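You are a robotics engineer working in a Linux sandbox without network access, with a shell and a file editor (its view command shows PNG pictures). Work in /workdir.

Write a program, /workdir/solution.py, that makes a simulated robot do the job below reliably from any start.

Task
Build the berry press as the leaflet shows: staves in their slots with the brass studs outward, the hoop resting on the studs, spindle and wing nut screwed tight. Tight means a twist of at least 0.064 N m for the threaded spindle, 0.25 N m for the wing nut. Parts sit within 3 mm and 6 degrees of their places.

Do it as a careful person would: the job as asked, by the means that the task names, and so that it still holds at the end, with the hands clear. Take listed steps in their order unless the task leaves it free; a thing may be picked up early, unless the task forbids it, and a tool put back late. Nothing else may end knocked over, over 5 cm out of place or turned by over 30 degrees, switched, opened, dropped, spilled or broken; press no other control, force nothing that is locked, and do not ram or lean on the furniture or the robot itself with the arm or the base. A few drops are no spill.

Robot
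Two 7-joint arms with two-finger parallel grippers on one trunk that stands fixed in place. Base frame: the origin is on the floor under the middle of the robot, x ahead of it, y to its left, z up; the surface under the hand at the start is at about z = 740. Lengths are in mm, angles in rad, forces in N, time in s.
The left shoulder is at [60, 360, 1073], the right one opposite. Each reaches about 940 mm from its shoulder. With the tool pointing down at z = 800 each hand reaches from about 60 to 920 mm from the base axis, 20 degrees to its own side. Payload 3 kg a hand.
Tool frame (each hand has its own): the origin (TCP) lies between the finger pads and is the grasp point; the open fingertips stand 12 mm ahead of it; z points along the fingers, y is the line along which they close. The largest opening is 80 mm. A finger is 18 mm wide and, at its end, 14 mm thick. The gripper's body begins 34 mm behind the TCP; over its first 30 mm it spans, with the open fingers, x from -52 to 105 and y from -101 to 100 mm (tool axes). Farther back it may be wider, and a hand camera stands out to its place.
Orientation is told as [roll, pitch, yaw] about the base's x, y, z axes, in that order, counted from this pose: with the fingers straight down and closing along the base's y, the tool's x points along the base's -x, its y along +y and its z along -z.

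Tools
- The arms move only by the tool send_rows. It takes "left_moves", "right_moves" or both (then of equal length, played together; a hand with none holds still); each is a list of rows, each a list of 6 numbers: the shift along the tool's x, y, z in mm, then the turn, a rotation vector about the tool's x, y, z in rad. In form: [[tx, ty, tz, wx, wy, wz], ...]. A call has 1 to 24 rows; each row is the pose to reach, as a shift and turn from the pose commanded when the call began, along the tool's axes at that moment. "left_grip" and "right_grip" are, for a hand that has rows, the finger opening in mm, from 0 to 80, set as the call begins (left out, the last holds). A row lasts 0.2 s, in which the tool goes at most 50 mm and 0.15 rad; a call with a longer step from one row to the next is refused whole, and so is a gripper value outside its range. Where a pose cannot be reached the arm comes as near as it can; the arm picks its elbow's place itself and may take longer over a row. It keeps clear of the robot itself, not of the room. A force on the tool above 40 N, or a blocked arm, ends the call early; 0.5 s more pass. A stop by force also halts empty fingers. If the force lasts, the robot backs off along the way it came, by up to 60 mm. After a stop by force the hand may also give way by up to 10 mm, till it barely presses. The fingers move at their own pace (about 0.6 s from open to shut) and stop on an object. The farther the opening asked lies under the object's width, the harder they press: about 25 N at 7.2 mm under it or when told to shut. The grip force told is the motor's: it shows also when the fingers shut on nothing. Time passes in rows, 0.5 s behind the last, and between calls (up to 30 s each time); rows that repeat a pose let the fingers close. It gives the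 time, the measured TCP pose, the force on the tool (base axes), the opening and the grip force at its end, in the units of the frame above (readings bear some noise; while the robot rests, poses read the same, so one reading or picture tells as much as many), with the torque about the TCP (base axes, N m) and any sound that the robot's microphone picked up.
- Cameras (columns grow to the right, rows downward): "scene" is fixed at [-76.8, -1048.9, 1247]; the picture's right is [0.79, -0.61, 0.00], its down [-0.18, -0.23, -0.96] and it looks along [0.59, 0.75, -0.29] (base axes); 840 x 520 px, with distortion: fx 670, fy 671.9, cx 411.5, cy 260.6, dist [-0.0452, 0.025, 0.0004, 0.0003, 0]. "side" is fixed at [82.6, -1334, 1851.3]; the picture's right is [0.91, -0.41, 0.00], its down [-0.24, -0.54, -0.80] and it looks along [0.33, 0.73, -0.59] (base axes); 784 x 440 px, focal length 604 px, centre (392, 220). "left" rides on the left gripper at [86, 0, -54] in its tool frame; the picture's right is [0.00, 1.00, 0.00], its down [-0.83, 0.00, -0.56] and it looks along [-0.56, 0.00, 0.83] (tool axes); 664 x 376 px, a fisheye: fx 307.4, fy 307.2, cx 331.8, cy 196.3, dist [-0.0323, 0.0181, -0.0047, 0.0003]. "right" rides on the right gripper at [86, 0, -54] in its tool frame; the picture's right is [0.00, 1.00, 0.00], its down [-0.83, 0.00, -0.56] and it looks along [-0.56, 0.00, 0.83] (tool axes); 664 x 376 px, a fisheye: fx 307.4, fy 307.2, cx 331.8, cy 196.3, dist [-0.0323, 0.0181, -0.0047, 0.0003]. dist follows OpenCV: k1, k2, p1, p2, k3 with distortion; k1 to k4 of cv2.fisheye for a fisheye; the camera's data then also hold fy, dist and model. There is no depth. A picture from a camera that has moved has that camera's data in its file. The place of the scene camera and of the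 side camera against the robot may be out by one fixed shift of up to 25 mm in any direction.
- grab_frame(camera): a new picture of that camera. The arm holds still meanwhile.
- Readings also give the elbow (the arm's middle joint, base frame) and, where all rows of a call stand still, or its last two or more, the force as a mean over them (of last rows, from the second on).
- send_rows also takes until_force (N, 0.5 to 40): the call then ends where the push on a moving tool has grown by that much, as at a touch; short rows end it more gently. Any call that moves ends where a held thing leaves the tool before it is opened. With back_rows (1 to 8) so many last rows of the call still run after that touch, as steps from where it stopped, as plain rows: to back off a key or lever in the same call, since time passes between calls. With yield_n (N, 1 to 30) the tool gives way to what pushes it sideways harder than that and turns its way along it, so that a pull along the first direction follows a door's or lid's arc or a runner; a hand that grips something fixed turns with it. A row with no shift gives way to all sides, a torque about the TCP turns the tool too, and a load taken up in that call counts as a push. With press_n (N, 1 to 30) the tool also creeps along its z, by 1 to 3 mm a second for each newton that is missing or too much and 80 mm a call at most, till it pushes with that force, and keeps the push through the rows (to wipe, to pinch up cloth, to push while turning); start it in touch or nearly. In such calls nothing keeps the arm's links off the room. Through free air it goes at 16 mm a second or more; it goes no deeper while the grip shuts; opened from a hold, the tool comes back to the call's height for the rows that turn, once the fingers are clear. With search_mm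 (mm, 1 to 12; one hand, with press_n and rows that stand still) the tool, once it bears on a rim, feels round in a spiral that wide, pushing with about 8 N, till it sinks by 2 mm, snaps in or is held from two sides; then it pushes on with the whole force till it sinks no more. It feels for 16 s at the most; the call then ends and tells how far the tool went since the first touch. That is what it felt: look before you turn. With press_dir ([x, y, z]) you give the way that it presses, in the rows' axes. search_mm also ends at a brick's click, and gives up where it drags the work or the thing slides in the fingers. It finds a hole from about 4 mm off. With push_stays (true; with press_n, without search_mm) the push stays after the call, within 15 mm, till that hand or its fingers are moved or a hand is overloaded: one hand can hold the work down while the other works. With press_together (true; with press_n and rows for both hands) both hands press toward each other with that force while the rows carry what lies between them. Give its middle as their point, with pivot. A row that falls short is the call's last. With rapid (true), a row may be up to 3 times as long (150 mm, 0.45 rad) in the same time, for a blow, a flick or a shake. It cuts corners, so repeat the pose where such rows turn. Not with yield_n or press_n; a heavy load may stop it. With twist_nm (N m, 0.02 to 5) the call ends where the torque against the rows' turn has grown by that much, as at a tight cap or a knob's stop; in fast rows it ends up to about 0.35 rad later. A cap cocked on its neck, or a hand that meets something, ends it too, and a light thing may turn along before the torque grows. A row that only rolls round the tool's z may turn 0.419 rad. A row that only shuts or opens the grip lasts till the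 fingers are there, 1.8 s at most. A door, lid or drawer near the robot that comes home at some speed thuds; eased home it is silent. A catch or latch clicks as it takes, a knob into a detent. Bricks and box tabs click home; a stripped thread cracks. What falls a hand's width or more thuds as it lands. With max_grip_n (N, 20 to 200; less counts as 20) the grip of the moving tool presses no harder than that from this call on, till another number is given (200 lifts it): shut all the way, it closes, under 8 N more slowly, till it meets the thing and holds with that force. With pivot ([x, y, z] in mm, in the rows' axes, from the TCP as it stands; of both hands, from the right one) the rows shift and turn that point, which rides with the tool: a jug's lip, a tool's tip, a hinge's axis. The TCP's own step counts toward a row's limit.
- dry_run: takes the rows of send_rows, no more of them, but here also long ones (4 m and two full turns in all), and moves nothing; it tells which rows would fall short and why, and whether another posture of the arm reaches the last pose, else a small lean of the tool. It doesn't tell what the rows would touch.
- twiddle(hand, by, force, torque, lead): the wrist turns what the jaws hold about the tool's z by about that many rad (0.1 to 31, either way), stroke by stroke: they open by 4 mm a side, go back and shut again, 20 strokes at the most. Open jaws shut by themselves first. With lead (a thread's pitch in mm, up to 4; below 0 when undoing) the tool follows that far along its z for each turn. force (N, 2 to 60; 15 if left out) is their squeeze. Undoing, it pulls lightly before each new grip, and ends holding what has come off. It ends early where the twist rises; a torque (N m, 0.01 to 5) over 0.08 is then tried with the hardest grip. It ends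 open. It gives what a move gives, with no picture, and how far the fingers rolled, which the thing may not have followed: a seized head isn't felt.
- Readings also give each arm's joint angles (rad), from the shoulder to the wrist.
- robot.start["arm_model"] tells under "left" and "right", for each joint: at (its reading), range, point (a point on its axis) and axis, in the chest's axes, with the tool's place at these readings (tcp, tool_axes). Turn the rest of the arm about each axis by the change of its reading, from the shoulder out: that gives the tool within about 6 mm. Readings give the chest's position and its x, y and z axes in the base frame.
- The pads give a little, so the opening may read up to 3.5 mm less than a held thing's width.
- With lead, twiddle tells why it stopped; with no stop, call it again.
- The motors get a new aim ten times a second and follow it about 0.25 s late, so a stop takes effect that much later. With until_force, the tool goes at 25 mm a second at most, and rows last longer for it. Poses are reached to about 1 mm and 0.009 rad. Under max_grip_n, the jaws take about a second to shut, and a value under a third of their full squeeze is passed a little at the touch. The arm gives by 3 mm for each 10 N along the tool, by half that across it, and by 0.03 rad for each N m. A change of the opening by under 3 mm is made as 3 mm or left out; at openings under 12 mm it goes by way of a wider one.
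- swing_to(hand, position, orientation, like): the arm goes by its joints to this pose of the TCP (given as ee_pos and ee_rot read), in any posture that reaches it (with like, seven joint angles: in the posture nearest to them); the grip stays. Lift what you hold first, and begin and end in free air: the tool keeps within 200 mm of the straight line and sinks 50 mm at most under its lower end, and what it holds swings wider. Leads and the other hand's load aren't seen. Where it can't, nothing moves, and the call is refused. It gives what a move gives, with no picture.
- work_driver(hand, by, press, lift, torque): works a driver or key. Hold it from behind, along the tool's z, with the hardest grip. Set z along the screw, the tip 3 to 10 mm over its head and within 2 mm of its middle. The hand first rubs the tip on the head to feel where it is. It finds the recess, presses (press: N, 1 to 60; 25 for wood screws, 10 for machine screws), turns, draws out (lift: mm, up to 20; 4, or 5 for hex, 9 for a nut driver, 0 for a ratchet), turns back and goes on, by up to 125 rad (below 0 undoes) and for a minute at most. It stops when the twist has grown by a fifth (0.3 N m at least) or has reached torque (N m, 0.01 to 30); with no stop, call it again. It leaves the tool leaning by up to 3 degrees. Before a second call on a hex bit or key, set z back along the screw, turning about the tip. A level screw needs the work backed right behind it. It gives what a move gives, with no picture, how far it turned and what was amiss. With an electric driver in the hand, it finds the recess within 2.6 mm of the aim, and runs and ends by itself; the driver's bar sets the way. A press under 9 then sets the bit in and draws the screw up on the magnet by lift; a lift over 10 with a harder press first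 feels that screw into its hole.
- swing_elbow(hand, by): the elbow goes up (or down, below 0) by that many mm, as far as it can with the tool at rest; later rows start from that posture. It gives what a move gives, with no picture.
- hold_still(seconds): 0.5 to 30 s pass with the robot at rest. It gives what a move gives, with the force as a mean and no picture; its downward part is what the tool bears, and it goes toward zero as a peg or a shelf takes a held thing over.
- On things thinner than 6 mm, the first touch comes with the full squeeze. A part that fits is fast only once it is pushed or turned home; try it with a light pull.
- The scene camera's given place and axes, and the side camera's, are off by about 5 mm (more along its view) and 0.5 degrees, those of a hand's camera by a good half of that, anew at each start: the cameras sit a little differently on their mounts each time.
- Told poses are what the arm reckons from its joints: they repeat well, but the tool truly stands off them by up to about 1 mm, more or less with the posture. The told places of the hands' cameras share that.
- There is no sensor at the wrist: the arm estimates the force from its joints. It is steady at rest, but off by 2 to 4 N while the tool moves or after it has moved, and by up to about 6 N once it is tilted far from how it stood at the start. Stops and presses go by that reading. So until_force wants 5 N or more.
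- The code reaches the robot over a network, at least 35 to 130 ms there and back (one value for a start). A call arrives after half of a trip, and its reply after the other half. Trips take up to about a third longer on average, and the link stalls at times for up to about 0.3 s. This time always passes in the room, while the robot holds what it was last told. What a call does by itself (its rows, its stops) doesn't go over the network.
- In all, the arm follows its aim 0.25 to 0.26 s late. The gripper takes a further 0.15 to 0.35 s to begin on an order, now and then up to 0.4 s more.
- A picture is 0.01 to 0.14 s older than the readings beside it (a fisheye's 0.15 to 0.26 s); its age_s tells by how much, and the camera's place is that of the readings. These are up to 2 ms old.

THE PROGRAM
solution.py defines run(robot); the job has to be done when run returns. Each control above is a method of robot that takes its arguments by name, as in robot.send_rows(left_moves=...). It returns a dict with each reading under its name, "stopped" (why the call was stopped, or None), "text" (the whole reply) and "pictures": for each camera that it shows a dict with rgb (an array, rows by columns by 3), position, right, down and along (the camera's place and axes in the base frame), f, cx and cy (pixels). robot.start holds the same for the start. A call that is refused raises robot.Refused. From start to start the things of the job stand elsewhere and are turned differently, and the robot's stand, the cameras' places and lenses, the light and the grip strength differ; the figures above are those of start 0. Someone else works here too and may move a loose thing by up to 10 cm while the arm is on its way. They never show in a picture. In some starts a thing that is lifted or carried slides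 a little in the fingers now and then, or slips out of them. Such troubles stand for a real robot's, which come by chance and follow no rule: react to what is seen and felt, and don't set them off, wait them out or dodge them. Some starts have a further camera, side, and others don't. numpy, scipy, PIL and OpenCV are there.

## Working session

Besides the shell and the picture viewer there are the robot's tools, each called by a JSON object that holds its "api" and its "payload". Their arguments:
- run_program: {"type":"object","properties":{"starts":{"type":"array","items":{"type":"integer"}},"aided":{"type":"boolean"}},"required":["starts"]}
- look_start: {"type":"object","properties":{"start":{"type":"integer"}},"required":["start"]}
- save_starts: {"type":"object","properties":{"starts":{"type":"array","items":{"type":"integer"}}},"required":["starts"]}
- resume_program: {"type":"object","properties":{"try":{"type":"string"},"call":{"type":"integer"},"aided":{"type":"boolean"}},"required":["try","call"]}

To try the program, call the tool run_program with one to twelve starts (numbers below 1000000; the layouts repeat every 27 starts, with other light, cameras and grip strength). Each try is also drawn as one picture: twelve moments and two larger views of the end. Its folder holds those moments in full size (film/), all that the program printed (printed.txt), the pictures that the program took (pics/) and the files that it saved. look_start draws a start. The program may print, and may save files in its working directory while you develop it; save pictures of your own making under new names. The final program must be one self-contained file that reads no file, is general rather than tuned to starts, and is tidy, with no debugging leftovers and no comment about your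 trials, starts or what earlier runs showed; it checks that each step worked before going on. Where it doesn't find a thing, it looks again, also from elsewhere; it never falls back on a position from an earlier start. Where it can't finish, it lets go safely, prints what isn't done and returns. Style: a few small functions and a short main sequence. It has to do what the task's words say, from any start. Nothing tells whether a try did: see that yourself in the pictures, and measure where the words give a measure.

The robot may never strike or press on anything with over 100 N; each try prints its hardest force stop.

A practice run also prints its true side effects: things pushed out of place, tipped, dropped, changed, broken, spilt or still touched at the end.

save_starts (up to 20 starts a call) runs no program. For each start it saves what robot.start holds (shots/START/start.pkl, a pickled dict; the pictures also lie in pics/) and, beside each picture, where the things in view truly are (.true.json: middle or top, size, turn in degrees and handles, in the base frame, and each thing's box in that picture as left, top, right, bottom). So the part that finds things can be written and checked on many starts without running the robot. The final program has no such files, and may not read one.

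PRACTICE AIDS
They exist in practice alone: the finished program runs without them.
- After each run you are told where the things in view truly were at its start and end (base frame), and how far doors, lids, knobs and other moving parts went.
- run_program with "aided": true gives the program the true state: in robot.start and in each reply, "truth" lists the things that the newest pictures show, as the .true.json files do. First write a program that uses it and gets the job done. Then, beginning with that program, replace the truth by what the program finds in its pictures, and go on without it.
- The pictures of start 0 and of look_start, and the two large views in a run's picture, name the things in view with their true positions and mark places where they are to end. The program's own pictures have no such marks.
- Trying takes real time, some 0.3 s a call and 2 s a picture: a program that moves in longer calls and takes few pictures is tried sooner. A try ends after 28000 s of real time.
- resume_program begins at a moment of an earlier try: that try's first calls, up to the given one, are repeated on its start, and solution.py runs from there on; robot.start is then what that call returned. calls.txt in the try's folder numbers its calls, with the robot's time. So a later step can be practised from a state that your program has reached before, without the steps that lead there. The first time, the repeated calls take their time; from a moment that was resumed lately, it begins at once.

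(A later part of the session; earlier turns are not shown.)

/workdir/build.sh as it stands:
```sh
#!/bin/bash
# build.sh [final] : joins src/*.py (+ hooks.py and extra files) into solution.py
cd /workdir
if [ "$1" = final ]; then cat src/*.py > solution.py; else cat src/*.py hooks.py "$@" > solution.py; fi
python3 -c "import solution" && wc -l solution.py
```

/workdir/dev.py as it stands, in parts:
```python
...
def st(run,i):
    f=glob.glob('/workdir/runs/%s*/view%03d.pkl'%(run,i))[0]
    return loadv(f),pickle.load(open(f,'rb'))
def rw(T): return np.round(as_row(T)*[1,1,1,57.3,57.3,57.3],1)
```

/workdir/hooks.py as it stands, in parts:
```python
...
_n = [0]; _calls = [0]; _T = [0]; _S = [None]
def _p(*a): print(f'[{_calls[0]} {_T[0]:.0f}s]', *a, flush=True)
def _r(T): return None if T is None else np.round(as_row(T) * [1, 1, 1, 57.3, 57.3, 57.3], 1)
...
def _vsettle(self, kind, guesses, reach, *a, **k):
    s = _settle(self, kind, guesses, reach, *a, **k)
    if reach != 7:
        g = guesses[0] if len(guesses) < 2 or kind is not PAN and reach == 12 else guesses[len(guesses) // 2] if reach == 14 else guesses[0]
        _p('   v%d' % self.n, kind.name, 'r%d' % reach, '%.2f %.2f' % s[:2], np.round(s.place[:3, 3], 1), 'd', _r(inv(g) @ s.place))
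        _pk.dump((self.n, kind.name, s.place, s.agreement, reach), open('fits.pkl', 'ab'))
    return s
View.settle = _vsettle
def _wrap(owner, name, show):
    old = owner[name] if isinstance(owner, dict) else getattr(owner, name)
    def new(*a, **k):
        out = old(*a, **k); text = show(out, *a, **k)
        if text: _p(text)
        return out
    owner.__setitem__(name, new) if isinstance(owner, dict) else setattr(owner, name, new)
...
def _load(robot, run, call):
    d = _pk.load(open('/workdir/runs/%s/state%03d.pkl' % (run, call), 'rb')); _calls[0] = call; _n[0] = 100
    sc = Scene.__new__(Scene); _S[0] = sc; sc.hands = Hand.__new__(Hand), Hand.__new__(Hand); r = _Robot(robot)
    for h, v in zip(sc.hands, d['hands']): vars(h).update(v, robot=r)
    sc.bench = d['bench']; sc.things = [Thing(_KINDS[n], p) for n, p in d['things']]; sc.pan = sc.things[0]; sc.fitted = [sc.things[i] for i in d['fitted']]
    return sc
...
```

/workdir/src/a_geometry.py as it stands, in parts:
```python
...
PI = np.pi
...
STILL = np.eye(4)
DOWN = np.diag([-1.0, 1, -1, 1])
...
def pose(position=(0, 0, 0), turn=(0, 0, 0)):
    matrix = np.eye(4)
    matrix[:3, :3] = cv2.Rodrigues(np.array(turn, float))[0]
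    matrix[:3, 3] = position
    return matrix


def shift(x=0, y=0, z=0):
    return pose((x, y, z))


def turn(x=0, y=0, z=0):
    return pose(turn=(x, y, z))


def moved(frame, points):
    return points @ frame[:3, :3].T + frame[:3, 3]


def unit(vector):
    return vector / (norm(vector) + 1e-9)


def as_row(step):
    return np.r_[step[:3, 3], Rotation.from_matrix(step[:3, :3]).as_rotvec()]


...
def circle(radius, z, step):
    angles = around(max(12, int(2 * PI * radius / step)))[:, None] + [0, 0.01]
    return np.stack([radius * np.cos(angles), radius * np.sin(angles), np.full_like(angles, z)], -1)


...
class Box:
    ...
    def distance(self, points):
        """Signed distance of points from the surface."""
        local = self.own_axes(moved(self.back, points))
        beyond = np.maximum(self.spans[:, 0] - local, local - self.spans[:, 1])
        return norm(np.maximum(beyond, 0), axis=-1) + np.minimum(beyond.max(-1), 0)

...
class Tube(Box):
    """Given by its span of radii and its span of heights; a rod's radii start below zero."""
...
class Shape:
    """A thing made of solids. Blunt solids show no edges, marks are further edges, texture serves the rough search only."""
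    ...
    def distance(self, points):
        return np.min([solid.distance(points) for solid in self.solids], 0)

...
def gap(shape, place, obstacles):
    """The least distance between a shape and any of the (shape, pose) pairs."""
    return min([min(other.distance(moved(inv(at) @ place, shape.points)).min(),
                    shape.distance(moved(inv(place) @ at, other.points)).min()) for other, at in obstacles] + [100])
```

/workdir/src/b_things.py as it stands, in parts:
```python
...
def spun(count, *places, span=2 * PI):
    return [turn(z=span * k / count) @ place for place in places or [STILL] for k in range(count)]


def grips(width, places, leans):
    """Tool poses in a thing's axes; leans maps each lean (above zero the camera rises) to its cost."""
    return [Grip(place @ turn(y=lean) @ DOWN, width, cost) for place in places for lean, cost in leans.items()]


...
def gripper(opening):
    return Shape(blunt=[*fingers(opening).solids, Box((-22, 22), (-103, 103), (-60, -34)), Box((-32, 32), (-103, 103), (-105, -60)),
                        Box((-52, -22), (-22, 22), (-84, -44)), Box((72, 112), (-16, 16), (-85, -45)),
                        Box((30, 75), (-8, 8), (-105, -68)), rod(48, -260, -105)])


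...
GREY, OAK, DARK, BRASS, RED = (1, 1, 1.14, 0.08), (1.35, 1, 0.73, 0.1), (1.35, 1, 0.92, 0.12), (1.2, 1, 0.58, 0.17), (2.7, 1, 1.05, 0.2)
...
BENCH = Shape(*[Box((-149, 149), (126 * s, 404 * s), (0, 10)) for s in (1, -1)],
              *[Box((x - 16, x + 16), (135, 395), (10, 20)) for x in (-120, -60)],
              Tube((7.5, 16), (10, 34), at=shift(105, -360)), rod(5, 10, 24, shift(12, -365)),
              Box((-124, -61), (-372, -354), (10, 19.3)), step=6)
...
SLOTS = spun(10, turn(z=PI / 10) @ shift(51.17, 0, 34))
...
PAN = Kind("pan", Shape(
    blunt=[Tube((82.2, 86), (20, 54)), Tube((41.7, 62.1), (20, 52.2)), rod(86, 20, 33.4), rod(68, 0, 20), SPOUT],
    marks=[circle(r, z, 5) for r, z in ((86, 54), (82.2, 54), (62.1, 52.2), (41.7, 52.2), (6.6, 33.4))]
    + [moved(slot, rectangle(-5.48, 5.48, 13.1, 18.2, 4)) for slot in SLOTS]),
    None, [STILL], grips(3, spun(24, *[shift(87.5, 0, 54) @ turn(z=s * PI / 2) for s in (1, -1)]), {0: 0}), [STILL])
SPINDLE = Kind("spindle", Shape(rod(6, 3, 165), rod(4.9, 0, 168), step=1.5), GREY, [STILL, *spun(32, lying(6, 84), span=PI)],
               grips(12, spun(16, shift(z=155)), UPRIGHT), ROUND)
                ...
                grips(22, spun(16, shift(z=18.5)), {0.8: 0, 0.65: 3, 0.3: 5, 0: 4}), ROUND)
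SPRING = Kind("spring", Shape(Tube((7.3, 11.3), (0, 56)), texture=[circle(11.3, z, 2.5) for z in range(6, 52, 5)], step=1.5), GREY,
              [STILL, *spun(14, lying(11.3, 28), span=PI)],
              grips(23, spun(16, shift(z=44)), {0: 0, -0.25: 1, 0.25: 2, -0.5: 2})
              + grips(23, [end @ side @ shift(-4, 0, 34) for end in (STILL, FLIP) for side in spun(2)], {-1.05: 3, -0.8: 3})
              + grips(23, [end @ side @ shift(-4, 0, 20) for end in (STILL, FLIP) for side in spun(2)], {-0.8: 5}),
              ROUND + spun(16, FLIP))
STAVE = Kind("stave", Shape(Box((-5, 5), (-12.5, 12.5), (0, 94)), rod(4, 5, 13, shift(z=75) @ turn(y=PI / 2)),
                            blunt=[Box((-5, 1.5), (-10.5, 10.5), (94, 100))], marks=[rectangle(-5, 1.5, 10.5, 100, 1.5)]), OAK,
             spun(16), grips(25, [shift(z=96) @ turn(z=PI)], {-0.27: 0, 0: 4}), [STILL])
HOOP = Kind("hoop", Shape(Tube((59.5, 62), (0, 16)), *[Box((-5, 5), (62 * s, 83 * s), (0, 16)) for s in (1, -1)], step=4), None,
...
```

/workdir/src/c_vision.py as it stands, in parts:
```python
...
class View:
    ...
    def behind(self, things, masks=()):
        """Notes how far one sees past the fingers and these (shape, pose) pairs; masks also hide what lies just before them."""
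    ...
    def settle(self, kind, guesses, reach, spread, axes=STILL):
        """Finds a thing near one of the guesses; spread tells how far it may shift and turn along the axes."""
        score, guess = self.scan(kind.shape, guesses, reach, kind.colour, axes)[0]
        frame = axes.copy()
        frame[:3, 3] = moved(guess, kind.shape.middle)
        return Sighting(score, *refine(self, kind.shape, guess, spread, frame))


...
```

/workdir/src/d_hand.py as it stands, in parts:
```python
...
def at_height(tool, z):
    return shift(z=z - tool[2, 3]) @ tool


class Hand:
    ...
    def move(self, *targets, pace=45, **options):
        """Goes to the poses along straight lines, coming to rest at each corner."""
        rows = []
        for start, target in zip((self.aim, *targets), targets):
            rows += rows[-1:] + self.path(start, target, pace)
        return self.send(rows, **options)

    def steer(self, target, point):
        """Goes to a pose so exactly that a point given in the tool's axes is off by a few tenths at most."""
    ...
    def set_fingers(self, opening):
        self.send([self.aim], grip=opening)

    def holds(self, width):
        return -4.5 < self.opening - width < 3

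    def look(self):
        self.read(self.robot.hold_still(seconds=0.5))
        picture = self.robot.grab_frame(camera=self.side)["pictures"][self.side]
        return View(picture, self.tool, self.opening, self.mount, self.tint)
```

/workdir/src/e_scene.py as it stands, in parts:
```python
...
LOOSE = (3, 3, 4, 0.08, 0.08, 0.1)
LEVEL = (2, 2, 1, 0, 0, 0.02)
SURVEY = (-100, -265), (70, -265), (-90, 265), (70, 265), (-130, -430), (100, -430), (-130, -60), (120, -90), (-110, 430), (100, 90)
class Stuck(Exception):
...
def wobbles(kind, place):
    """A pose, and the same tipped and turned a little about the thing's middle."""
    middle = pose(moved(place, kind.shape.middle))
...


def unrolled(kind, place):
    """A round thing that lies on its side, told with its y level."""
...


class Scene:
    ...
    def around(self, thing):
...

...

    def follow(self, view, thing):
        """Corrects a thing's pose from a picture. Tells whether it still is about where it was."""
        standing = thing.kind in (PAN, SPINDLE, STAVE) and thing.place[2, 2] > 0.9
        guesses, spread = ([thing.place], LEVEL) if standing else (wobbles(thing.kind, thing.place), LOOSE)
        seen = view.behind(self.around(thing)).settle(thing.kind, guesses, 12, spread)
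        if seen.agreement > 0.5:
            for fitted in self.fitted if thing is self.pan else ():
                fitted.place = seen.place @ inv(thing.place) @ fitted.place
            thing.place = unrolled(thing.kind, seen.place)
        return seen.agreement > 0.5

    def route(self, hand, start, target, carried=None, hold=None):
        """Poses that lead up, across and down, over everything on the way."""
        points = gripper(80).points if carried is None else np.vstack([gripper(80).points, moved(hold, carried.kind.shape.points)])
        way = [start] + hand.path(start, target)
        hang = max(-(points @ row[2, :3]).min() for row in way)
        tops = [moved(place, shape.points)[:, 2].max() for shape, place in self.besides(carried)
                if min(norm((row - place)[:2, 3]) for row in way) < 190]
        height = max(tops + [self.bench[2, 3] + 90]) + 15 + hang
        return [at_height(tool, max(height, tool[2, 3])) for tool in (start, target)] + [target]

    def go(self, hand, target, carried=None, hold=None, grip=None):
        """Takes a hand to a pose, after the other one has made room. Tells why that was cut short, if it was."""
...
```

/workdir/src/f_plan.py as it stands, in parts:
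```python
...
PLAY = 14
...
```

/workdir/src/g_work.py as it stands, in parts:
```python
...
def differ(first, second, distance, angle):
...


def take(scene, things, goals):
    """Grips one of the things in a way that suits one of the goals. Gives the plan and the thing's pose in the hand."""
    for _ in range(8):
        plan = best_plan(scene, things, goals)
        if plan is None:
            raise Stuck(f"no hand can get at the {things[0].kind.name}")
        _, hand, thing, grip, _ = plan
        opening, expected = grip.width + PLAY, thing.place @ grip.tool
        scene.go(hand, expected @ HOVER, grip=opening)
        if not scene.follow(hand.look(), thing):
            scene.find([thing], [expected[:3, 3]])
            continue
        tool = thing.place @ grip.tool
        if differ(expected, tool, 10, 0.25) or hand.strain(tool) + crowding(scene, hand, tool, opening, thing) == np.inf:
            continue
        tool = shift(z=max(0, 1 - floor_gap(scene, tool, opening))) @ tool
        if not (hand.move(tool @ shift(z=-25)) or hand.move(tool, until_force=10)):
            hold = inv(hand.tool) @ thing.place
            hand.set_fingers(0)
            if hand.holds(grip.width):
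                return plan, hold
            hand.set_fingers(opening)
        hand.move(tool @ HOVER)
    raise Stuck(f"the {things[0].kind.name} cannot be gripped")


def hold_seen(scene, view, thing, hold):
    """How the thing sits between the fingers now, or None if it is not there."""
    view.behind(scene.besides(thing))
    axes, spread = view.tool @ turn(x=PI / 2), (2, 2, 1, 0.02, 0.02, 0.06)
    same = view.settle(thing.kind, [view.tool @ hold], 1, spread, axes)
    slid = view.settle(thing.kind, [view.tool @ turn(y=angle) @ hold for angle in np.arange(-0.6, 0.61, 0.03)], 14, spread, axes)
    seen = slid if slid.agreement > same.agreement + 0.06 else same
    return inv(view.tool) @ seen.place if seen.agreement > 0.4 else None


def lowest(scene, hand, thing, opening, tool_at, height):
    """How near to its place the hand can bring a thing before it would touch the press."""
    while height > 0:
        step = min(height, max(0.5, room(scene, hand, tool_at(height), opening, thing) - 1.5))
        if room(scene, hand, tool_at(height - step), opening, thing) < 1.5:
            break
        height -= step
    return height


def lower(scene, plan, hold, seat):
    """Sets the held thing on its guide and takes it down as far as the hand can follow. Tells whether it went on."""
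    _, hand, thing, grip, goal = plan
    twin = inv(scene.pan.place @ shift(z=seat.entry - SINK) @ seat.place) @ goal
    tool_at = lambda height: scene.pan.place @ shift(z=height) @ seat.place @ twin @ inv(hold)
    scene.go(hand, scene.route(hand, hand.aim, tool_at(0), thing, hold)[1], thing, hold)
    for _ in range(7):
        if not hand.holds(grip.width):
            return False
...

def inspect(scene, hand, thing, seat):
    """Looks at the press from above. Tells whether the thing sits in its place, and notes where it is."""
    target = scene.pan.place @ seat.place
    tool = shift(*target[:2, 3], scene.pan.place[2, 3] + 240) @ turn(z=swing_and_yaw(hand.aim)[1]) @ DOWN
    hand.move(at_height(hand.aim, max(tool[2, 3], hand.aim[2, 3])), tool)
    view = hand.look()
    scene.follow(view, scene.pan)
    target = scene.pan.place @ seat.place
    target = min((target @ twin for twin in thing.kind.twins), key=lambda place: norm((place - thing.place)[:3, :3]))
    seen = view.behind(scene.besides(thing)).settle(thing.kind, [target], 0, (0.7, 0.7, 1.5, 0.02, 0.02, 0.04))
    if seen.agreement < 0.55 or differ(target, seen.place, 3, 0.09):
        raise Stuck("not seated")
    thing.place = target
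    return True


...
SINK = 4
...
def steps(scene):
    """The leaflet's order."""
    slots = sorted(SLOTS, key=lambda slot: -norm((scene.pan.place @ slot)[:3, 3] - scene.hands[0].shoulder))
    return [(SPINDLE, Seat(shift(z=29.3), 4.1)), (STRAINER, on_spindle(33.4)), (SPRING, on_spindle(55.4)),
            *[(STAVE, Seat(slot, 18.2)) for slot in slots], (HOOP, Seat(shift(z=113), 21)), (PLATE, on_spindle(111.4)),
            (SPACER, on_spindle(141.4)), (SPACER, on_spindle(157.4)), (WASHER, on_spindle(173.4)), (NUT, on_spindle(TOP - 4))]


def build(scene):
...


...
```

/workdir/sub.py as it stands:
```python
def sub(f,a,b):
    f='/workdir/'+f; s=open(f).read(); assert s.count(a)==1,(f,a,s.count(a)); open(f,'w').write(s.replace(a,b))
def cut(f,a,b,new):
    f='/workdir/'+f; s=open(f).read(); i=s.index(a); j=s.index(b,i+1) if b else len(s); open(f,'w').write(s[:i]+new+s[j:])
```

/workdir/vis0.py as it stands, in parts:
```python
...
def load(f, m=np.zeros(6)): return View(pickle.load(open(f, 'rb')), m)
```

View /workdir/v/a.png

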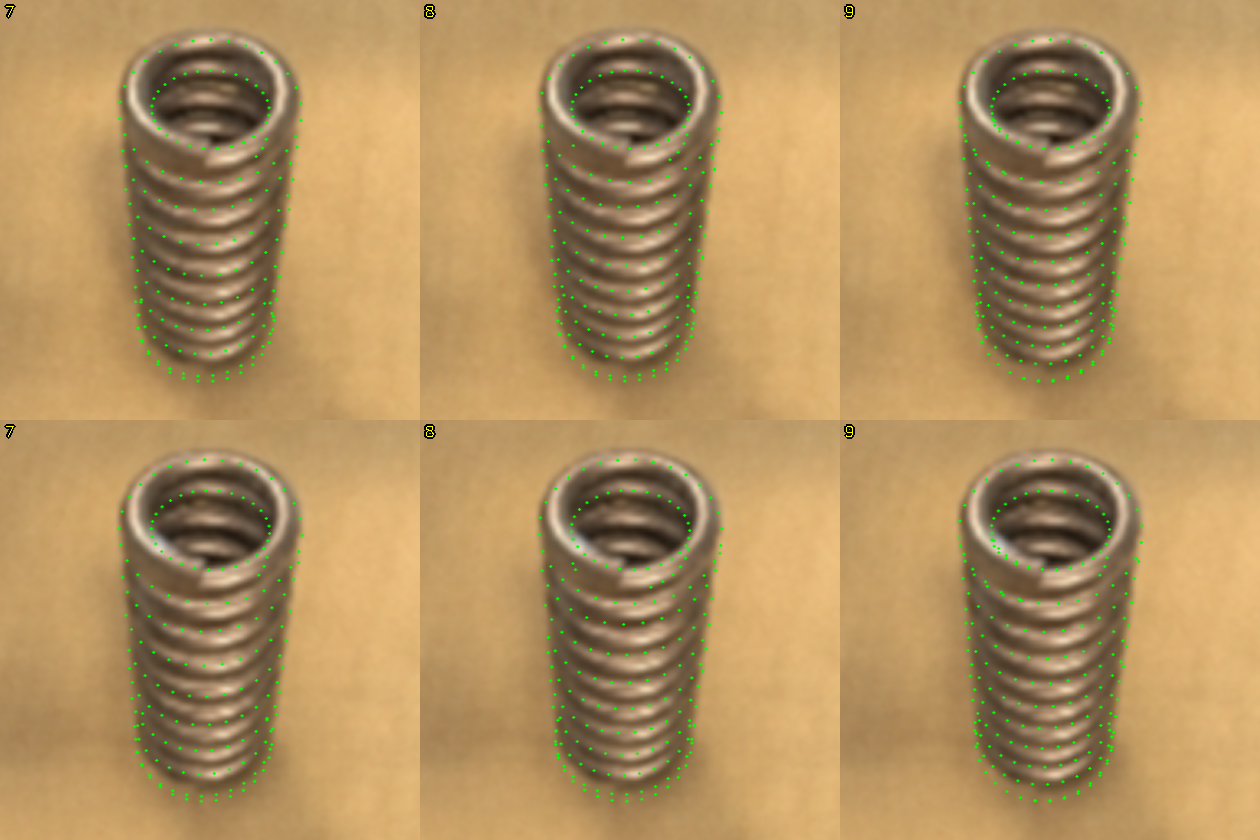

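```bash
cd /workdir && python3 - <<'E'
from sub import *
sub('src/b_things.py',"Shape(Tube((7.3, 11.3), (0, 56)), texture=[circle(11.3, z, 2.5) for z in range(6, 52, 5)], step=1.5), GREY,",
"Shape(Tube((7.3, 11.2), (1.5, 54.5)), blunt=[Tube((8.8, 9.8), (0, 56))],\n                              texture=[circle(11.3, z, 2.5) for z in range(6, 52, 5)], step=2), GREY,")
cut('src/e_scene.py',"    def follow(","    def route(",'''    def flat(self, kind, place):
        """The nearest pose in which a thing rests flat on the table or the bench."""
        up = place[:3, :3] @ max((rest[2, :3] for rest in kind.rests), key=lambda up: up @ place[2, :3])
        middle, axis = pose(moved(place, kind.shape.middle)), np.cross(up, [0, 0, 1])
        place = middle @ pose(turn=unit(axis) * np.arctan2(norm(axis), up[2])) @ inv(middle) @ place
        points = moved(inv(self.bench) @ place, kind.shape.points)
        floors = [z for z in (19.3, 10) if np.mean(BENCH.distance(points * (1, 1, 0) + (0, 0, z - 1)) < 0) > 0.5]
        return shift(z=max(floors, default=0) - points[:, 2].min()) @ place

    def follow(self, view, thing):
        """Corrects a thing's pose from a picture. Tells whether it still is about where it was."""
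        kind, standing = thing.kind, thing.place[2, 2] > 0.9
        in_holder = kind in (PAN, SPINDLE, STAVE) and standing
        seen = view.behind(self.around(thing)).settle(kind, [thing.place if in_holder else self.flat(kind, thing.place)], 12, LEVEL)
        if not (in_holder or kind is SPRING and standing):
            tipped = view.settle(kind, wobbles(kind, thing.place), 12, LOOSE)
            seen = tipped if tipped.agreement > seen.agreement + 0.08 else seen
        if seen.agreement > 0.5:
            for fitted in self.fitted if thing is self.pan else ():
                fitted.place = seen.place @ inv(thing.place) @ fitted.place
            thing.place = unrolled(kind, seen.place)
        return seen.agreement > 0.5

''')
sub('src/e_scene.py',"LEVEL = (2, 2, 1, 0, 0, 0.02)","LEVEL = (2, 2, 0.7, 0, 0, 0.05)")
sub('src/g_work.py',"            hold = inv(hand.tool) @ thing.place\n            hand.set_fingers(0)\n            if hand.holds(grip.width):\n                return plan, hold\n",
'''            x, _, z, _, pitch, _ = as_row(inv(hand.tool) @ thing.place @ grip.tool)
            hand.set_fingers(0)
            if hand.holds(grip.width):
                return plan, pose((x, 0, z), (0, pitch, 0)) @ inv(grip.tool)
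''')
cut('src/g_work.py',"def hold_seen(","def lowest(",'''def hold_seen(scene, view, thing, hold):
    """How the thing sits between the fingers now: as before, slid down a little, or shifted and tipped."""
    kind, place, axes = thing.kind, view.tool @ hold, view.tool @ turn(x=PI / 2)
    view.behind(scene.besides(thing))
    tries = [view.settle(kind, [place], 0, (0.4, 0.7, 0.3, 0.005, 0.005, 0.01), axes),
             view.settle(kind, [shift(z=-z) @ place for z in range(2, 16)], 0, (0.5, 1, 0.3, 0.005, 0.005, 0.015), axes),
             view.settle(kind, [view.tool @ turn(y=angle) @ hold for angle in np.arange(-0.6, 0.61, 0.03)], 12,
                         (2, 2, 0.3, 0.005, 0.005, 0.05), axes)]
    seen = tries[np.argmax([seen.agreement - doubt for seen, doubt in zip(tries, (0, 0.06, 0.14))])]
    return inv(view.tool) @ seen.place


''')
cut('src/g_work.py',"def lower(","def inspect(",'''def probe(hand, start, travel, least):
    """Goes down from start; where the held thing bears on a rim, tries a little ahead and behind. Tells whether it got that far."""
    ahead = unit(np.cross(start[:3, 1], [0, 0, 1]))
    for offset in (0, 1.2, -1.2, 2.5, -2.5, 4, -4):
        hand.steer(pose(offset * ahead) @ start)
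        hand.move(shift(z=-travel) @ hand.aim, until_force=8)
        if start[2, 3] - hand.tool[2, 3] > least:
            return True
        hand.move(at_height(hand.aim, start[2, 3]))
    return False


def lower(scene, plan, hold, seat):
    """Sets the held thing on its guide and takes it down as far as the hand can follow. Tells whether it went on."""
    _, hand, thing, grip, goal = plan
    twin = inv(scene.pan.place @ shift(z=seat.entry - SINK) @ seat.place) @ goal
    tool_at = lambda height: scene.pan.place @ shift(z=height) @ seat.place @ twin @ inv(hold)
    scene.go(hand, scene.route(hand, hand.aim, tool_at(0), thing, hold)[1], thing, hold)
    for _ in range(5):
        if not hand.holds(grip.width):
            return False
        view = hand.look()
        hold = hold_seen(scene, view, thing, hold)
        thing.place = view.tool @ hold
        if not scene.follow(view, scene.pan):
            raise Stuck("the pan is not where it was")
        near = tool_at(seat.entry + 15)
        if differ(view.tool, near, 8, 0.08):
            above = at_height(near, max(near[2, 3], hand.aim[2, 3]))
            hand.move(above, above)
            hand.move(near, until_force=8)
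            continue
        travel = seat.entry + 4 - lowest(scene, hand, thing, grip.width + PLAY, tool_at, seat.entry)
        if probe(hand, tool_at(seat.entry + 4), travel, min(travel - 2, 16)):
            thing.place = hand.tool @ hold
            return True
        hand.move(near)
    raise Stuck(f"the {thing.kind.name} does not go on")


''')
sub('src/g_work.py',"def probe(hand, start, travel, least):","def probe(hand, start, point, travel, least):")
sub('src/g_work.py',"hand.steer(pose(offset * ahead) @ start)","hand.steer(pose(offset * ahead) @ start, point)")
sub('src/g_work.py',"tool_at(seat.entry + 4), travel,","tool_at(seat.entry + 4), hold[:3, 3], travel,")
cut('hooks.py',"    if reach != 7:","View.settle =",'''    if reach != 7: _pk.dump((self.n, kind.name, s.place, s.agreement, reach), open('fits.pkl', 'ab')); _last.append('%.2f' % s.agreement)
    return s
_last = []
def _ags():
    out = '/'.join(_last); _last.clear(); return out
''')
open('hooks.py','a').write('''_follow = Scene.follow
def _sfollow(sc, v, t):
    old = t.place; _last.clear(); ok = _follow(sc, v, t); d = _r(inv(old) @ t.place)
    if t.kind is not PAN or not ok or norm(d) > 1.2: _p(f'  follow v{v.n} {t.kind.name} {ok} {_ags()} {np.round(t.place[:3, 3], 1)} tilt {np.degrees(np.arccos(min(1, t.place[2, 2]))):.0f} d {d}')
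    return ok
Scene.follow = _sfollow
_hold_seen = hold_seen
def hold_seen(sc, v, t, hold):
    _last.clear(); new = _hold_seen(sc, v, t, hold); _p(f'  hold v{v.n} {_ags()} d {np.round((new - hold)[:3, 3], 1)} {_r(new @ inv(hold))[3:]}'); return new
_wrap(globals(), 'inspect', lambda o, sc, h, t, seat: f'  INSPECT v{_n[0]} {o} {_ags()}')
''')
E
cat > t21.py <<'E'
from dev import *
class S:
    def besides(s,t): return []
for run,i0,js in (('023',26,(27,28,31,33)),('022',26,(27,))):
    v,d=st(run,i0); v.behind([])
    s=v.settle(SPRING,[shift(751.6,-317.8,750)],12,LEVEL); print('%.2f %.2f'%s[:2],rw(s.place))
    fits=[]
    with open(glob.glob('runs/%s*/fits.pkl'%run)[0],'rb') as f:
        while True:
            try: fits.append(pickle.load(f))
            except EOFError: break
    old=[f for f in fits if f[0]==i0][0][2]
    g=min(SPRING.grips[:64:4],key=lambda g:norm((old@g.tool-v.tool)[:3,:3])); tool=old@g.tool
    hold=inv(tool)@s.place; print(rw(hold))
    hold[1,3]=0
    for j in js:
        v,d=st(run,j); v.behind([]); place=v.tool@hold; axes=v.tool@turn(x=PI/2); kind=SPRING
        tries = [v.settle(kind, [place], 0, (0.4, 0.7, 0.3, 0.005, 0.005, 0.01), axes),
             v.settle(kind, [shift(z=-z) @ place for z in range(2, 16)], 0, (0.5, 1, 0.3, 0.005, 0.005, 0.015), axes),
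             v.settle(kind, [v.tool @ turn(y=angle) @ hold for angle in np.arange(-0.6, 0.61, 0.03)], 12, (2, 2, 0.3, 0.005, 0.005, 0.05), axes)]
        print(j,[('%.2f'%t.agreement,np.round((inv(v.tool)@t.place-hold)[:3,3],1),rw(inv(v.tool)@t.place@inv(hold))[4]) for t in tries])
E
python3 t21.py
```

```text
0.69 0.73 [ 749.7 -314.4  751.2    0.     0.     0.1]
[   6.1    0.1   41.   115.9 -128.5   -8.9]
27 [('0.50', array([-0.2,  0. , -0.3]), np.float64(0.0)), ('0.61', array([-1.1,  0. ,  2.4]), np.float64(-0.1)), ('0.43', array([-6. , -0.2,  8.7]), np.float64(-11.6))]
28 [('0.52', array([ 0. , -0. , -0.3]), np.float64(0.3)), ('0.49', array([ 0.4, -0.1,  3.6]), np.float64(-0.5)), ('0.58', array([ 0.4, -0.1, -1.2]), np.float64(-0.1))]
31 [('0.53', array([ 0.1,  0.2, -0.5]), np.float64(0.0)), ('0.40', array([1.9, 0.2, 3. ]), np.float64(-0.1)), ('0.45', array([-7.7, -0. ,  9. ]), np.float64(-15.7))]
33 [('0.43', array([-0.4,  0.1, -0.6]), np.float64(-0.4)), ('0.39', array([2.2, 0.1, 3. ]), np.float64(0.0)), ('0.50', array([-0.3,  0.1, -0.5]), np.float64(1.7))]
0.68 0.71 [ 750.  -314.8  750.3    0.     0.     0. ]
[  -1.3    0.3   41.8 -125.   125.8   -5.6]
27 [('0.48', array([0. , 0.2, 0.1]), np.float64(0.0)), ('0.48', array([-0.1,  0.1,  1.7]), np.float64(0.2)), ('0.39', array([-8.5, -0.2,  0.9]), np.float64(-10.9))]
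```

```bash
cd /workdir && ./build.sh
```

```text
1075 solution.py
```

{"api": "run_program", "payload": {"starts": [66]}}

```text
start 66: the program ran to its end; ended at 389 s after 172 calls; force stops 0; side effects: none; picture: runs/024_start66/film.png
truly, at the start (base frame, mm): berry press pan middle [795.0, 39.0, 767.0], turned -85.0 degrees; oak stave middle [614.0, 419.0, 800.0], turned -90.0 degrees; oak stave middle [614.0, 367.0, 800.0], turned -90.0 degrees; oak stave middle [614.0, 315.0, 800.0], turned -90.0 degrees; oak stave middle [614.0, 263.0, 800.0], turned -90.0 degrees; oak stave middle [614.0, 211.0, 800.0], turned -90.0 degrees; oak stave middle [674.0, 419.0, 800.0], turned -90.0 degrees; oak stave middle [674.0, 367.0, 800.0], turned -90.0 degrees; oak stave middle [674.0, 315.0, 800.0], turned -90.0 degrees; oak stave middle [674.0, 263.0, 800.0], turned -90.0 degrees; oak stave middle [674.0, 211.0, 800.0], turned -90.0 degrees; steel hoop middle [800.0, 315.0, 758.0], turned -90.0 degrees; strainer disc middle [835.0, -130.0, 761.0], turned -90.0 degrees; return spring middle [750.0, -315.0, 778.0], turned -90.0 degrees; pressure plate middle [715.0, -132.0, 765.0], turned -90.0 degrees; dark spacer middle [798.0, -376.0, 753.0], turned 103.0 degrees
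truly, at the end (base frame, mm): berry press pan middle [607.0, 48.0, 767.0], turned -80.0 degrees; oak stave middle [614.0, 419.0, 800.0], turned -90.0 degrees; oak stave middle [614.0, 367.0, 800.0], turned -90.0 degrees; oak stave middle [614.0, 315.0, 800.0], turned -90.0 degrees; oak stave middle [614.0, 263.0, 800.0], turned -90.0 degrees; oak stave middle [662.0, 13.0, 824.0], turned 46.0 degrees; oak stave middle [674.0, 419.0, 800.0], turned -90.0 degrees; oak stave middle [674.0, 367.0, 800.0], turned -90.0 degrees; oak stave middle [674.0, 315.0, 800.0], turned -90.0 degrees; oak stave middle [674.0, 263.0, 800.0], turned -90.0 degrees; oak stave middle [674.0, 211.0, 800.0], turned -90.0 degrees; steel hoop middle [800.0, 315.0, 758.0], turned -90.0 degrees; strainer disc middle [623.0, 51.0, 785.0], turned -102.0 degrees; return spring middle [623.0, 50.0, 824.0], turned -94.0 degrees; pressure plate middle [715.0, -132.0, 765.0], turned -90.0 degrees; dark spacer middle [798.0, -376.0, 753.0], turned 103.0 degrees
11.5 off [-0.5  0.   0.5  0.   0.1 -0. ]
[81 145s]   hold v18 0.61/0.73/0.58 d [ 1.5 -0.4  5.2] [ 0.2 -0.  -0.1]
[85 152s]   hold v19 0.76/0.74/0.63 d [ 0.   0.2 -0.1] [-0.1 -0.1  0. ]
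[85 152s]   lowest 0.0 of 4.1
[88 156s]   steer miss [ 0.07 -0.04  0.15] rot [-0.3 -0.1  0.1]
[89 157s]   lowered True height 0.2
[93 162s]   INSPECT v20 True 0.96/0.76
[97 171s]   steer miss [ 0.1  -0.16  0.39] rot [-0.1  0.2 -0.1]
[99 237s]   ! twid l  [623.1, 50.5, 918.7] [0.1, 0.6, -1.6] 19.5 {'fingers rolled': 18.85, 'strokes': 7}
[100 273s]   ! twid l the twist at the wrist rose to the torque asked for [623.5, 50.3, 916.3] [-0.7, -0.3, 0.0] 19.5 {'fingers rolled': 5.445, 'strokes': 4}
[104 276s]   INSPECT v21 True 0.97/0.77
[104 276s] === strainer disc
[104 276s] plan strainer disc right cost 1.6 at [ 836. -131.  749.] lean 0.81>0.80 wound 0.7>0.4
[111 292s]   follow v22 strainer disc True 0.64/0.71 [ 834.8 -129.5  751. ] tilt 0 d [-0.7  1.8  2.   0.3  0.9  0.1]
[114 296s]   took, opening 21.4 off [-0.6 -0.   0.2 -0.   0.1 -0. ]
[118 301s]   hold v23 0.68/0.72/0.69 d [-0.3  0.2  0.2] [0.1 0.2 0.1]
[118 301s]   lowest 47.4 of 156.2
[124 312s]   steer miss [ 0.01  0.1  -0.14] rot [-0.1  0.1 -0. ]
[125 317s]   lowered True height 47.3
[129 322s]   INSPECT v24 True 0.98/0.86
[129 322s] === spring
[129 322s] plan spring right cost 0.2 at [ 751. -317.  749.] lean 0.04>0.00 wound 0.6>-0.1
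[133 328s]   follow v25 spring True 0.71 [ 749.9 -314.1  750.9] tilt 0 d [-1.1  2.8  1.9  0.5  2.5  0.1]
[136 332s]   took, opening 22.6 off [-0.6  0.   0.3  0.   0.1 -0. ]
[140 337s]   hold v26 0.55/0.53/0.61 d [ 0.3 -0.2  0. ] [ 0.5  0.1 -0. ]
[140 337s]   lowest 57.4 of 134.2
[141 340s]   steer miss [ 0.3  -0.03 -0.47] rot [-0.  -0.   0.1]
[142 343s]   lowered True height 57.9
[146 347s]   INSPECT v27 True 0.96/0.75
[146 347s] === stave
[146 347s] plan stave right cost 3.0 at [619. 210. 749.] lean 0.27>0.27 wound -1.7>1.2
[150 353s]   follow v28 stave True 0.73 [617.5 211.6 751.5] tilt 0 d [ 1.3 -2.   2.3  0.   0.   0.3]
[153 357s]   took, opening 23.9 off [ 0.2  0.   0.2  0.  -0.1  0. ]
[157 365s]   hold v29 0.67/0.68/0.70 d [-0.2  0.2  0.6] [ 0.1 -0.4  0. ]
[161 374s]   hold v30 0.71/0.56/0.65 d [ 0.6  0.  -0.2] [0.1 1.  0.1]
[161 374s]   lowest 0.0 of 18.2
[167 383s]   steer miss [-0.18  0.07 -0.27] rot [-0.2  0.1  0.2]
[168 385s]   lowered True height 0.8
[172 389s]   INSPECT v31 True 0.96/0.83
[172 389s] === stave
[172 389s] plan stave NONE
Not finished: no hand can get at the stave
```

```bash
cd /workdir && cat > t21.py <<'E'
from dev import *
obst=[(SPINDLE.shape,shift(z=23)),(STAVE.shape,SLOTS[1]),(STAVE.shape,SLOTS[9])]
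for lean in (0,-.15,-.27,-.4):
  for x,z in ((0,99),(0,101),(3,100),(5,100),(5,101.5),(7,101)):
    g=shift(x,0,z)@turn(z=PI)@turn(y=lean)@DOWN
    out=[]
    for op in (39,31):
        h=25
        while h>0 and gap(gripper(op),shift(z=h-.25)@SLOTS[0]@g,obst)>1: h-=.25
        out.append(h)
    pad=np.array([(a,0,b) for a in np.arange(-9,9.1,.5) for b in np.arange(-6,12.1,.5)]); q=moved(g,pad)
    print(lean,x,z,out,'contact area',((abs(q[:,0])<5)&(q[:,2]<94)).sum()/4)
E
python3 t21.py; cat >> hooks.py <<'E'
def _p(*a): print(f'[{_calls[0]} {_T[0]:.0f}s]', *a, *([f'(cpu {_time.process_time():.0f} wall {_time.time() - _t0:.0f})'] if str(a[0]).startswith('===') else []), flush=True)
_t0 = _time.time()
E
```

```text
0 0 99 [15.25, 15.25] contact area 66.5
0 0 101 [13.25, 13.25] contact area 47.5
0 3 100 [14.25, 14.25] contact area 57.0
0 5 100 [14.25, 14.25] contact area 54.0
0 5 101.5 [12.75, 12.75] contact area 40.5
0 7 101 [10.0, 10.0] contact area 35.0
-0.15 0 99 [12.5, 12.5] contact area 73.5
-0.15 0 101 [10.5, 10.5] contact area 53.75
-0.15 3 100 [11.0, 11.0] contact area 59.5
-0.15 5 100 [10.75, 10.75] contact area 56.25
-0.15 5 101.5 [9.25, 9.25] contact area 41.5
-0.15 7 101 [9.75, 9.5] contact area 38.75
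-0.27 0 99 [12.25, 12.25] contact area 77.0
-0.27 0 101 [10.25, 10.25] contact area 57.25
-0.27 3 100 [10.5, 10.5] contact area 58.75
-0.27 5 100 [9.75, 9.75] contact area 53.25
-0.27 5 101.5 [8.25, 8.25] contact area 38.25
-0.27 7 101 [8.25, 8.25] contact area 37.5
-0.4 0 99 [12.0, 12.0] contact area 80.75
-0.4 0 101 [10.0, 10.0] contact area 60.75
-0.4 3 100 [9.75, 9.75] contact area 60.25
-0.4 5 100 [9.0, 9.0] contact area 51.75
-0.4 5 101.5 [7.5, 7.5] contact area 36.75
-0.4 7 101 [7.25, 7.25] contact area 33.0
```

```bash
cd /workdir && python3 - <<'E'
from sub import *
sub('src/b_things.py',"spun(16), grips(25, [shift(z=96) @ turn(z=PI)], {-0.27: 0, 0: 4}), [STILL])",
"""spun(16), grips(25, [shift(2, 0, 93) @ turn(z=PI)], {-0.27: 0})
             + grips(25, [shift(3, 0, 100) @ turn(z=PI)], {-0.2: 4, 0: 7}), [STILL])""")
sub('src/g_work.py',"""    slots = sorted(SLOTS, key=lambda slot: -norm((scene.pan.place @ slot)[:3, 3] - scene.hands[0].shoulder))
""","")
sub('src/g_work.py',"for slot in slots]","for slot in SLOTS[::2] + SLOTS[1::2]]")
E
cat > res.sh <<'E'
#!/bin/bash
# res.sh run call : builds a solution that resumes from that saved state
cd /workdir
cat > /tmp/res.py <<F
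def run(robot):
    scene = _load(robot, '$1', $2)
    try:
        build(scene)
    except Stuck as trouble:
        print("Not finished:", trouble)
F
./build.sh /tmp/res.py $3
E
chmod +x res.sh; ls runs/024_start66/state*; sed -n 144,149p runs/024_start66/calls.txt; ./res.sh 024_start66 146
```

```text
runs/024_start66/state070.pkl
runs/024_start66/state093.pkl
runs/024_start66/state104.pkl
runs/024_start66/state129.pkl
runs/024_start66/state146.pkl
runs/024_start66/state172.pkl
144 346.0 s send_rows
145 347.1 s hold_still
146 347.2 s grab_frame
147 348.5 s send_rows
148 352.1 s send_rows
149 353.2 s hold_still
1083 solution.py
```

{"api": "resume_program", "payload": {"try": "024_start66", "call": 146}}

```text
start 66: the program ran to its end; ended at 496 s after 122 calls; force stops 0; side effects: none; picture: runs/025_start66/film.png
truly, at the start (base frame, mm): berry press pan middle [795.0, 39.0, 767.0], turned -85.0 degrees; oak stave middle [614.0, 419.0, 800.0], turned -90.0 degrees; oak stave middle [614.0, 367.0, 800.0], turned -90.0 degrees; oak stave middle [614.0, 315.0, 800.0], turned -90.0 degrees; oak stave middle [614.0, 263.0, 800.0], turned -90.0 degrees; oak stave middle [614.0, 211.0, 800.0], turned -90.0 degrees; oak stave middle [674.0, 419.0, 800.0], turned -90.0 degrees; oak stave middle [674.0, 367.0, 800.0], turned -90.0 degrees; oak stave middle [674.0, 315.0, 800.0], turned -90.0 degrees; oak stave middle [674.0, 263.0, 800.0], turned -90.0 degrees; oak stave middle [674.0, 211.0, 800.0], turned -90.0 degrees; steel hoop middle [800.0, 315.0, 758.0], turned -90.0 degrees; strainer disc middle [835.0, -130.0, 761.0], turned -90.0 degrees; return spring middle [750.0, -315.0, 778.0], turned -90.0 degrees; pressure plate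 middle [715.0, -132.0, 765.0], turned -90.0 degrees; dark spacer middle [798.0, -376.0, 753.0], turned 103.0 degrees
truly, at the end (base frame, mm): berry press pan middle [607.0, 48.0, 767.0], turned -80.0 degrees; oak stave middle [614.0, 419.0, 800.0], turned -90.0 degrees; oak stave middle [614.0, 367.0, 800.0], turned -90.0 degrees; oak stave middle [614.0, 315.0, 800.0], turned -90.0 degrees; oak stave middle [614.0, 263.0, 800.0], turned -90.0 degrees; oak stave middle [574.0, 24.0, 824.0], turned -62.0 degrees; oak stave middle [632.0, -4.0, 824.0], turned 10.0 degrees; oak stave middle [674.0, 367.0, 800.0], turned -90.0 degrees; oak stave middle [674.0, 315.0, 800.0], turned -90.0 degrees; oak stave middle [674.0, 263.0, 800.0], turned -90.0 degrees; oak stave middle [674.0, 211.0, 800.0], turned -90.0 degrees; steel hoop middle [800.0, 315.0, 758.0], turned -90.0 degrees; strainer disc middle [623.0, 51.0, 785.0], turned -102.0 degrees; return spring middle [623.0, 50.0, 824.0], turned -94.0 degrees; pressure plate middle [715.0, -132.0, 765.0], turned -90.0 degrees; dark spacer middle [798.0, -376.0, 753.0], turned 103.0 degrees
the arm can': 'row 1 (row 1: joint 7 at its end (1 is at the shoulder); short by 26.0 mm and 0.122 rad)'}
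[250 479s]   ! send l  [637.3, 58.3, 977.4] [-1.2, 1.4, 0.0] 39.1 {'left hand out of reach, approached as far as the arm can': 'row 1 (row 1: joint 7 at its end (1 is at the shoulder); short by 25.0 mm and 0.122 rad)'}
[250 479s] plan stave left cost 3.0 at [677. 366. 752.] lean 0.27>0.27 wound 0.6>-2.0
[252 481s]   ! send l  [637.3, 58.3, 977.4] [-1.1, 1.2, 0.0] 39.1 {'left hand out of reach, approached as far as the arm can': 'row 1 (row 1: joint 7 at its end (1 is at the shoulder); short by 24.0 mm and 0.122 rad)'}
[254 482s]   follow v115 stave True 0.77 [677.1 364.  752.8] tilt 0 d [ 0.   1.6  0.7  0.   0.  -0.1]
[255 483s]   ! send l  [637.3, 58.3, 977.4] [-1.2, 1.3, 0.0] 39.1 {'left hand out of reach, approached as far as the arm can': 'row 1 (row 1: joint 7 at its end (1 is at the shoulder); short by 25.0 mm and 0.122 rad)'}
[256 484s]   ! send l  [637.3, 58.3, 977.4] [-1.2, 1.3, 0.0] 39.1 {'left hand out of reach, approached as far as the arm can': 'row 1 (row 1: joint 7 at its end (1 is at the shoulder); short by 26.0 mm and 0.122 rad)'}
[259 488s]   ! send l  [637.6, 60.1, 976.3] [-0.4, 0.9, -1.5] 39.1 {'left hand out of reach, approached as far as the arm can': 'row 1 (row 1: joint 7 at its end (1 is at the shoulder); short by 22.0 mm and 0.122 rad)'}
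[259 488s] plan stave left cost 3.6 at [677. 364. 753.] lean 0.27>0.27 wound 0.6>-2.0
[261 489s]   ! send l  [637.7, 60.2, 976.2] [-0.7, 0.8, -1.4] 39.1 {'left hand out of reach, approached as far as the arm can': 'row 1 (row 1: joint 7 at its end (1 is at the shoulder); short by 24.0 mm and 0.122 rad)'}
[263 490s]   follow v116 stave True 0.71 [677.2 362.  753.5] tilt 0 d [-0.3  2.   0.7  0.   0.   0.7]
[264 492s]   ! send l  [637.7, 60.2, 976.2] [-0.7, 0.7, -1.4] 39.1 {'left hand out of reach, approached as far as the arm can': 'row 1 (row 1: joint 7 at its end (1 is at the shoulder); short by 25.0 mm and 0.122 rad)'}
[265 492s]   ! send l  [637.7, 60.2, 976.2] [-0.6, 0.7, -1.5] 39.1 {'left hand out of reach, approached as far as the arm can': 'row 1 (row 1: joint 7 at its end (1 is at the shoulder); short by 25.0 mm and 0.122 rad)'}
[268 496s]   ! send l  [637.7, 60.2, 976.2] [-0.6, 0.7, -1.4] 39.1 {'left hand out of reach, approached as far as the arm can': 'row 1 (row 1: joint 7 at its end (1 is at the shoulder); short by 24.0 mm and 0.122 rad)'}
Not finished: the stave cannot be gripped
```

```bash
cd /workdir && cut -c1-250 runs/025_start66/printed.txt | head -40; cat runs/025_start66/calls.txt | sed -n '147,149p;205,216p'
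```

```text
[146 0s] === stave (cpu 1 wall 246)
[146 0s] plan stave right cost 3.2 at [619. 210. 749.] lean 0.27>0.27 wound -1.7>-1.0
[150 353s]   follow v101 stave True 0.73 [617.7 211.4 751.3] tilt 0 d [ 1.2 -1.8  2.2  0.   0.   0.7]
[153 357s]   took, opening 24.2 off [ 0.4  0.  -0.   0.   0.1  0. ]
[157 362s]   hold v102 0.49/0.73/0.72 d [ 0.1 -0.1  4.2] [ 0.3 -0.9 -0. ]
[161 371s]   hold v103 0.67/0.58/0.70 d [-0.2 -0.  -0.2] [ 0.  -0.1 -0. ]
[161 371s]   lowest 0.0 of 18.2
[165 377s]   steer miss [ 0.06 -0.24  0.2 ] rot [ 0.2 -0.2  0.2]
[166 379s]   lowered True height 1.2
[170 383s]   INSPECT v104 True 0.98/0.77
[170 383s] === stave (cpu 3 wall 286)
[170 383s] plan stave left cost 9.0 at [679. 417. 749.] lean 0.27>0.27 wound 0.6>-3.1
[175 392s]   follow v105 stave True 0.84 [678.6 419.6 751.3] tilt 0 d [ 0.7 -2.1  2.2  0.   0.   0.2]
[178 396s]   took, opening 24.2 off [-0.4  0.   0.   0.   0.1  0. ]
[183 407s]   hold v106 0.71/0.56/0.66 d [ 0.4 -0.7 -0.5] [ 0.5  0.4 -0.2]
[187 416s]   hold v107 0.68/0.52/0.65 d [-0.2 -0.1  0.1] [ 0.  -0.3 -0. ]
[187 416s]   lowest 0.0 of 18.2
[191 422s]   steer miss [ 0.26 -0.07 -0.06] rot [ 0.1 -0.1 -0.2]
[192 424s]   lowered True height 0.5
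[196 428s]   INSPECT v108 True 0.94/0.85
[196 428s] === stave (cpu 4 wall 334)
[196 428s] plan stave left cost 3.5 at [679. 365. 749.] lean 0.27>0.27 wound 0.8>-2.0
[198 431s]   ! send l  [637.9, 57.1, 977.1] [-0.4, 1.8, -0.5] 39.1 {'left hand out of reach, approached as far as the arm can': 'row 3 (row 3: joint 7 at its end (1 is at the shoulder); short by 22.0 mm and 0.105 rad)'}
[200 432s]   follow v109 stave True 0.75 [678.4 370.6 749.5] tilt 0 d [ 0.8 -5.1  0.4  0.   0.  -1.7]
[201 433s]   ! send l  [637.4, 58.2, 977.2] [-1.0, 1.1, -0.3] 39.1 {'left hand out of reach, approached as far as the arm can': 'row 1 (row 1: joint 7 at its end (1 is at the shoulder); short by 27.0 mm and 0.122 rad)'}
[202 434s]   ! send l  [637.3, 58.3, 977.4] [-1.3, 1.2, 0.0] 39.1 {'left hand out of reach, approached as far as the arm can': 'row 1 (row 1: joint 7 at its end (1 is at the shoulder); short by 29.0 mm and 0.122 rad)'}
[205 437s]   ! send l  [637.3, 58.3, 977.4] [-1.2, 1.2, 0.1] 39.1 {'left hand out of reach, approached as far as the arm can': 'row 1 (row 1: joint 7 at its end (1 is at the shoulder); short by 27.0 mm and 0.122 rad)'}
[205 437s] plan stave left cost 2.0 at [678. 371. 750.] lean 0.27>0.27 wound 0.7>-2.0
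[207 439s]   ! send l  [637.3, 58.3, 977.4] [-1.3, 1.3, 0.1] 39.1 {'left hand out of reach, approached as far as the arm can': 'row 1 (row 1: joint 7 at its end (1 is at the shoulder); short by 26.0 mm and 0.122 rad)'}
[209 440s]   follow v110 stave True 0.71 [677.8 370.6 749.8] tilt 0 d [ 0.6 -0.   0.2  0.   0.  -2.2]
[210 442s]   ! send l  [637.3, 58.3, 977.4] [-1.3, 1.3, 0.1] 39.1 {'left hand out of reach, approached as far as the arm can': 'row 1 (row 1: joint 7 at its end (1 is at the shoulder); short by 26.0 mm and 0.122 rad)'}
[211 442s]   ! send l  [637.3, 58.3, 977.4] [-1.2, 1.3, 0.1] 39.1 {'left hand out of reach, approached as far as the arm can': 'row 1 (row 1: joint 7 at its end (1 is at the shoulder); short by 26.0 mm and 0.122 rad)'}
[214 446s]   ! send l  [637.3, 58.3, 977.4] [-1.1, 1.3, 0.0] 39.1 {'left hand out of reach, approached as far as the arm can': 'row 1 (row 1: joint 7 at its end (1 is at the shoulder); short by 25.0 mm and 0.122 rad)'}
[214 446s] plan stave left cost 2.0 at [678. 371. 750.] lean 0.27>0.27 wound 0.6>-2.0
[216 448s]   ! send l  [637.3, 58.3, 977.4] [-1.2, 1.3, 0.1] 39.1 {'left hand out of reach, approached as far as the arm can': 'row 1 (row 1: joint 7 at its end (1 is at the shoulder); short by 24.0 mm and 0.122 rad)'}
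[218 449s]   follow v111 stave True 0.77 [677.5 368.6 750.5] tilt 0 d [ 0.2  2.   0.7  0.   0.  -1.3]
[219 450s]   ! send l  [637.3, 58.3, 977.4] [-1.2, 1.3, 0.0] 39.1 {'left hand out of reach, approached as far as the arm can': 'row 1 (row 1: joint 7 at its end (1 is at the shoulder); short by 25.0 mm and 0.122 rad)'}
[220 451s]   ! send l  [637.3, 58.3, 977.4] [-1.3, 1.3, 0.0] 39.1 {'left hand out of reach, approached as far as the arm can': 'row 1 (row 1: joint 7 at its end (1 is at the shoulder); short by 26.0 mm and 0.122 rad)'}
[223 454s]   ! send l  [637.3, 58.3, 977.4] [-1.2, 1.4, 0.0] 39.1 {'left hand out of reach, approached as far as the arm can': 'row 1 (row 1: joint 7 at its end (1 is at the shoulder); short by 25.0 mm and 0.122 rad)'}
[223 454s] plan stave left cost 2.4 at [678. 369. 750.] lean 0.27>0.27 wound 0.6>-2.0
147 348.3 s send_rows
148 352.0 s send_rows
149 353.1 s hold_still
205 437.4 s send_rows
206 438.5 s send_rows
207 439.3 s send_rows
208 440.4 s hold_still
209 440.5 s grab_frame
210 441.6 s send_rows
211 442.4 s send_rows
212 443.6 s send_rows
213 445.0 s send_rows
214 445.9 s send_rows
215 446.9 s send_rows
216 447.7 s send_rows
```

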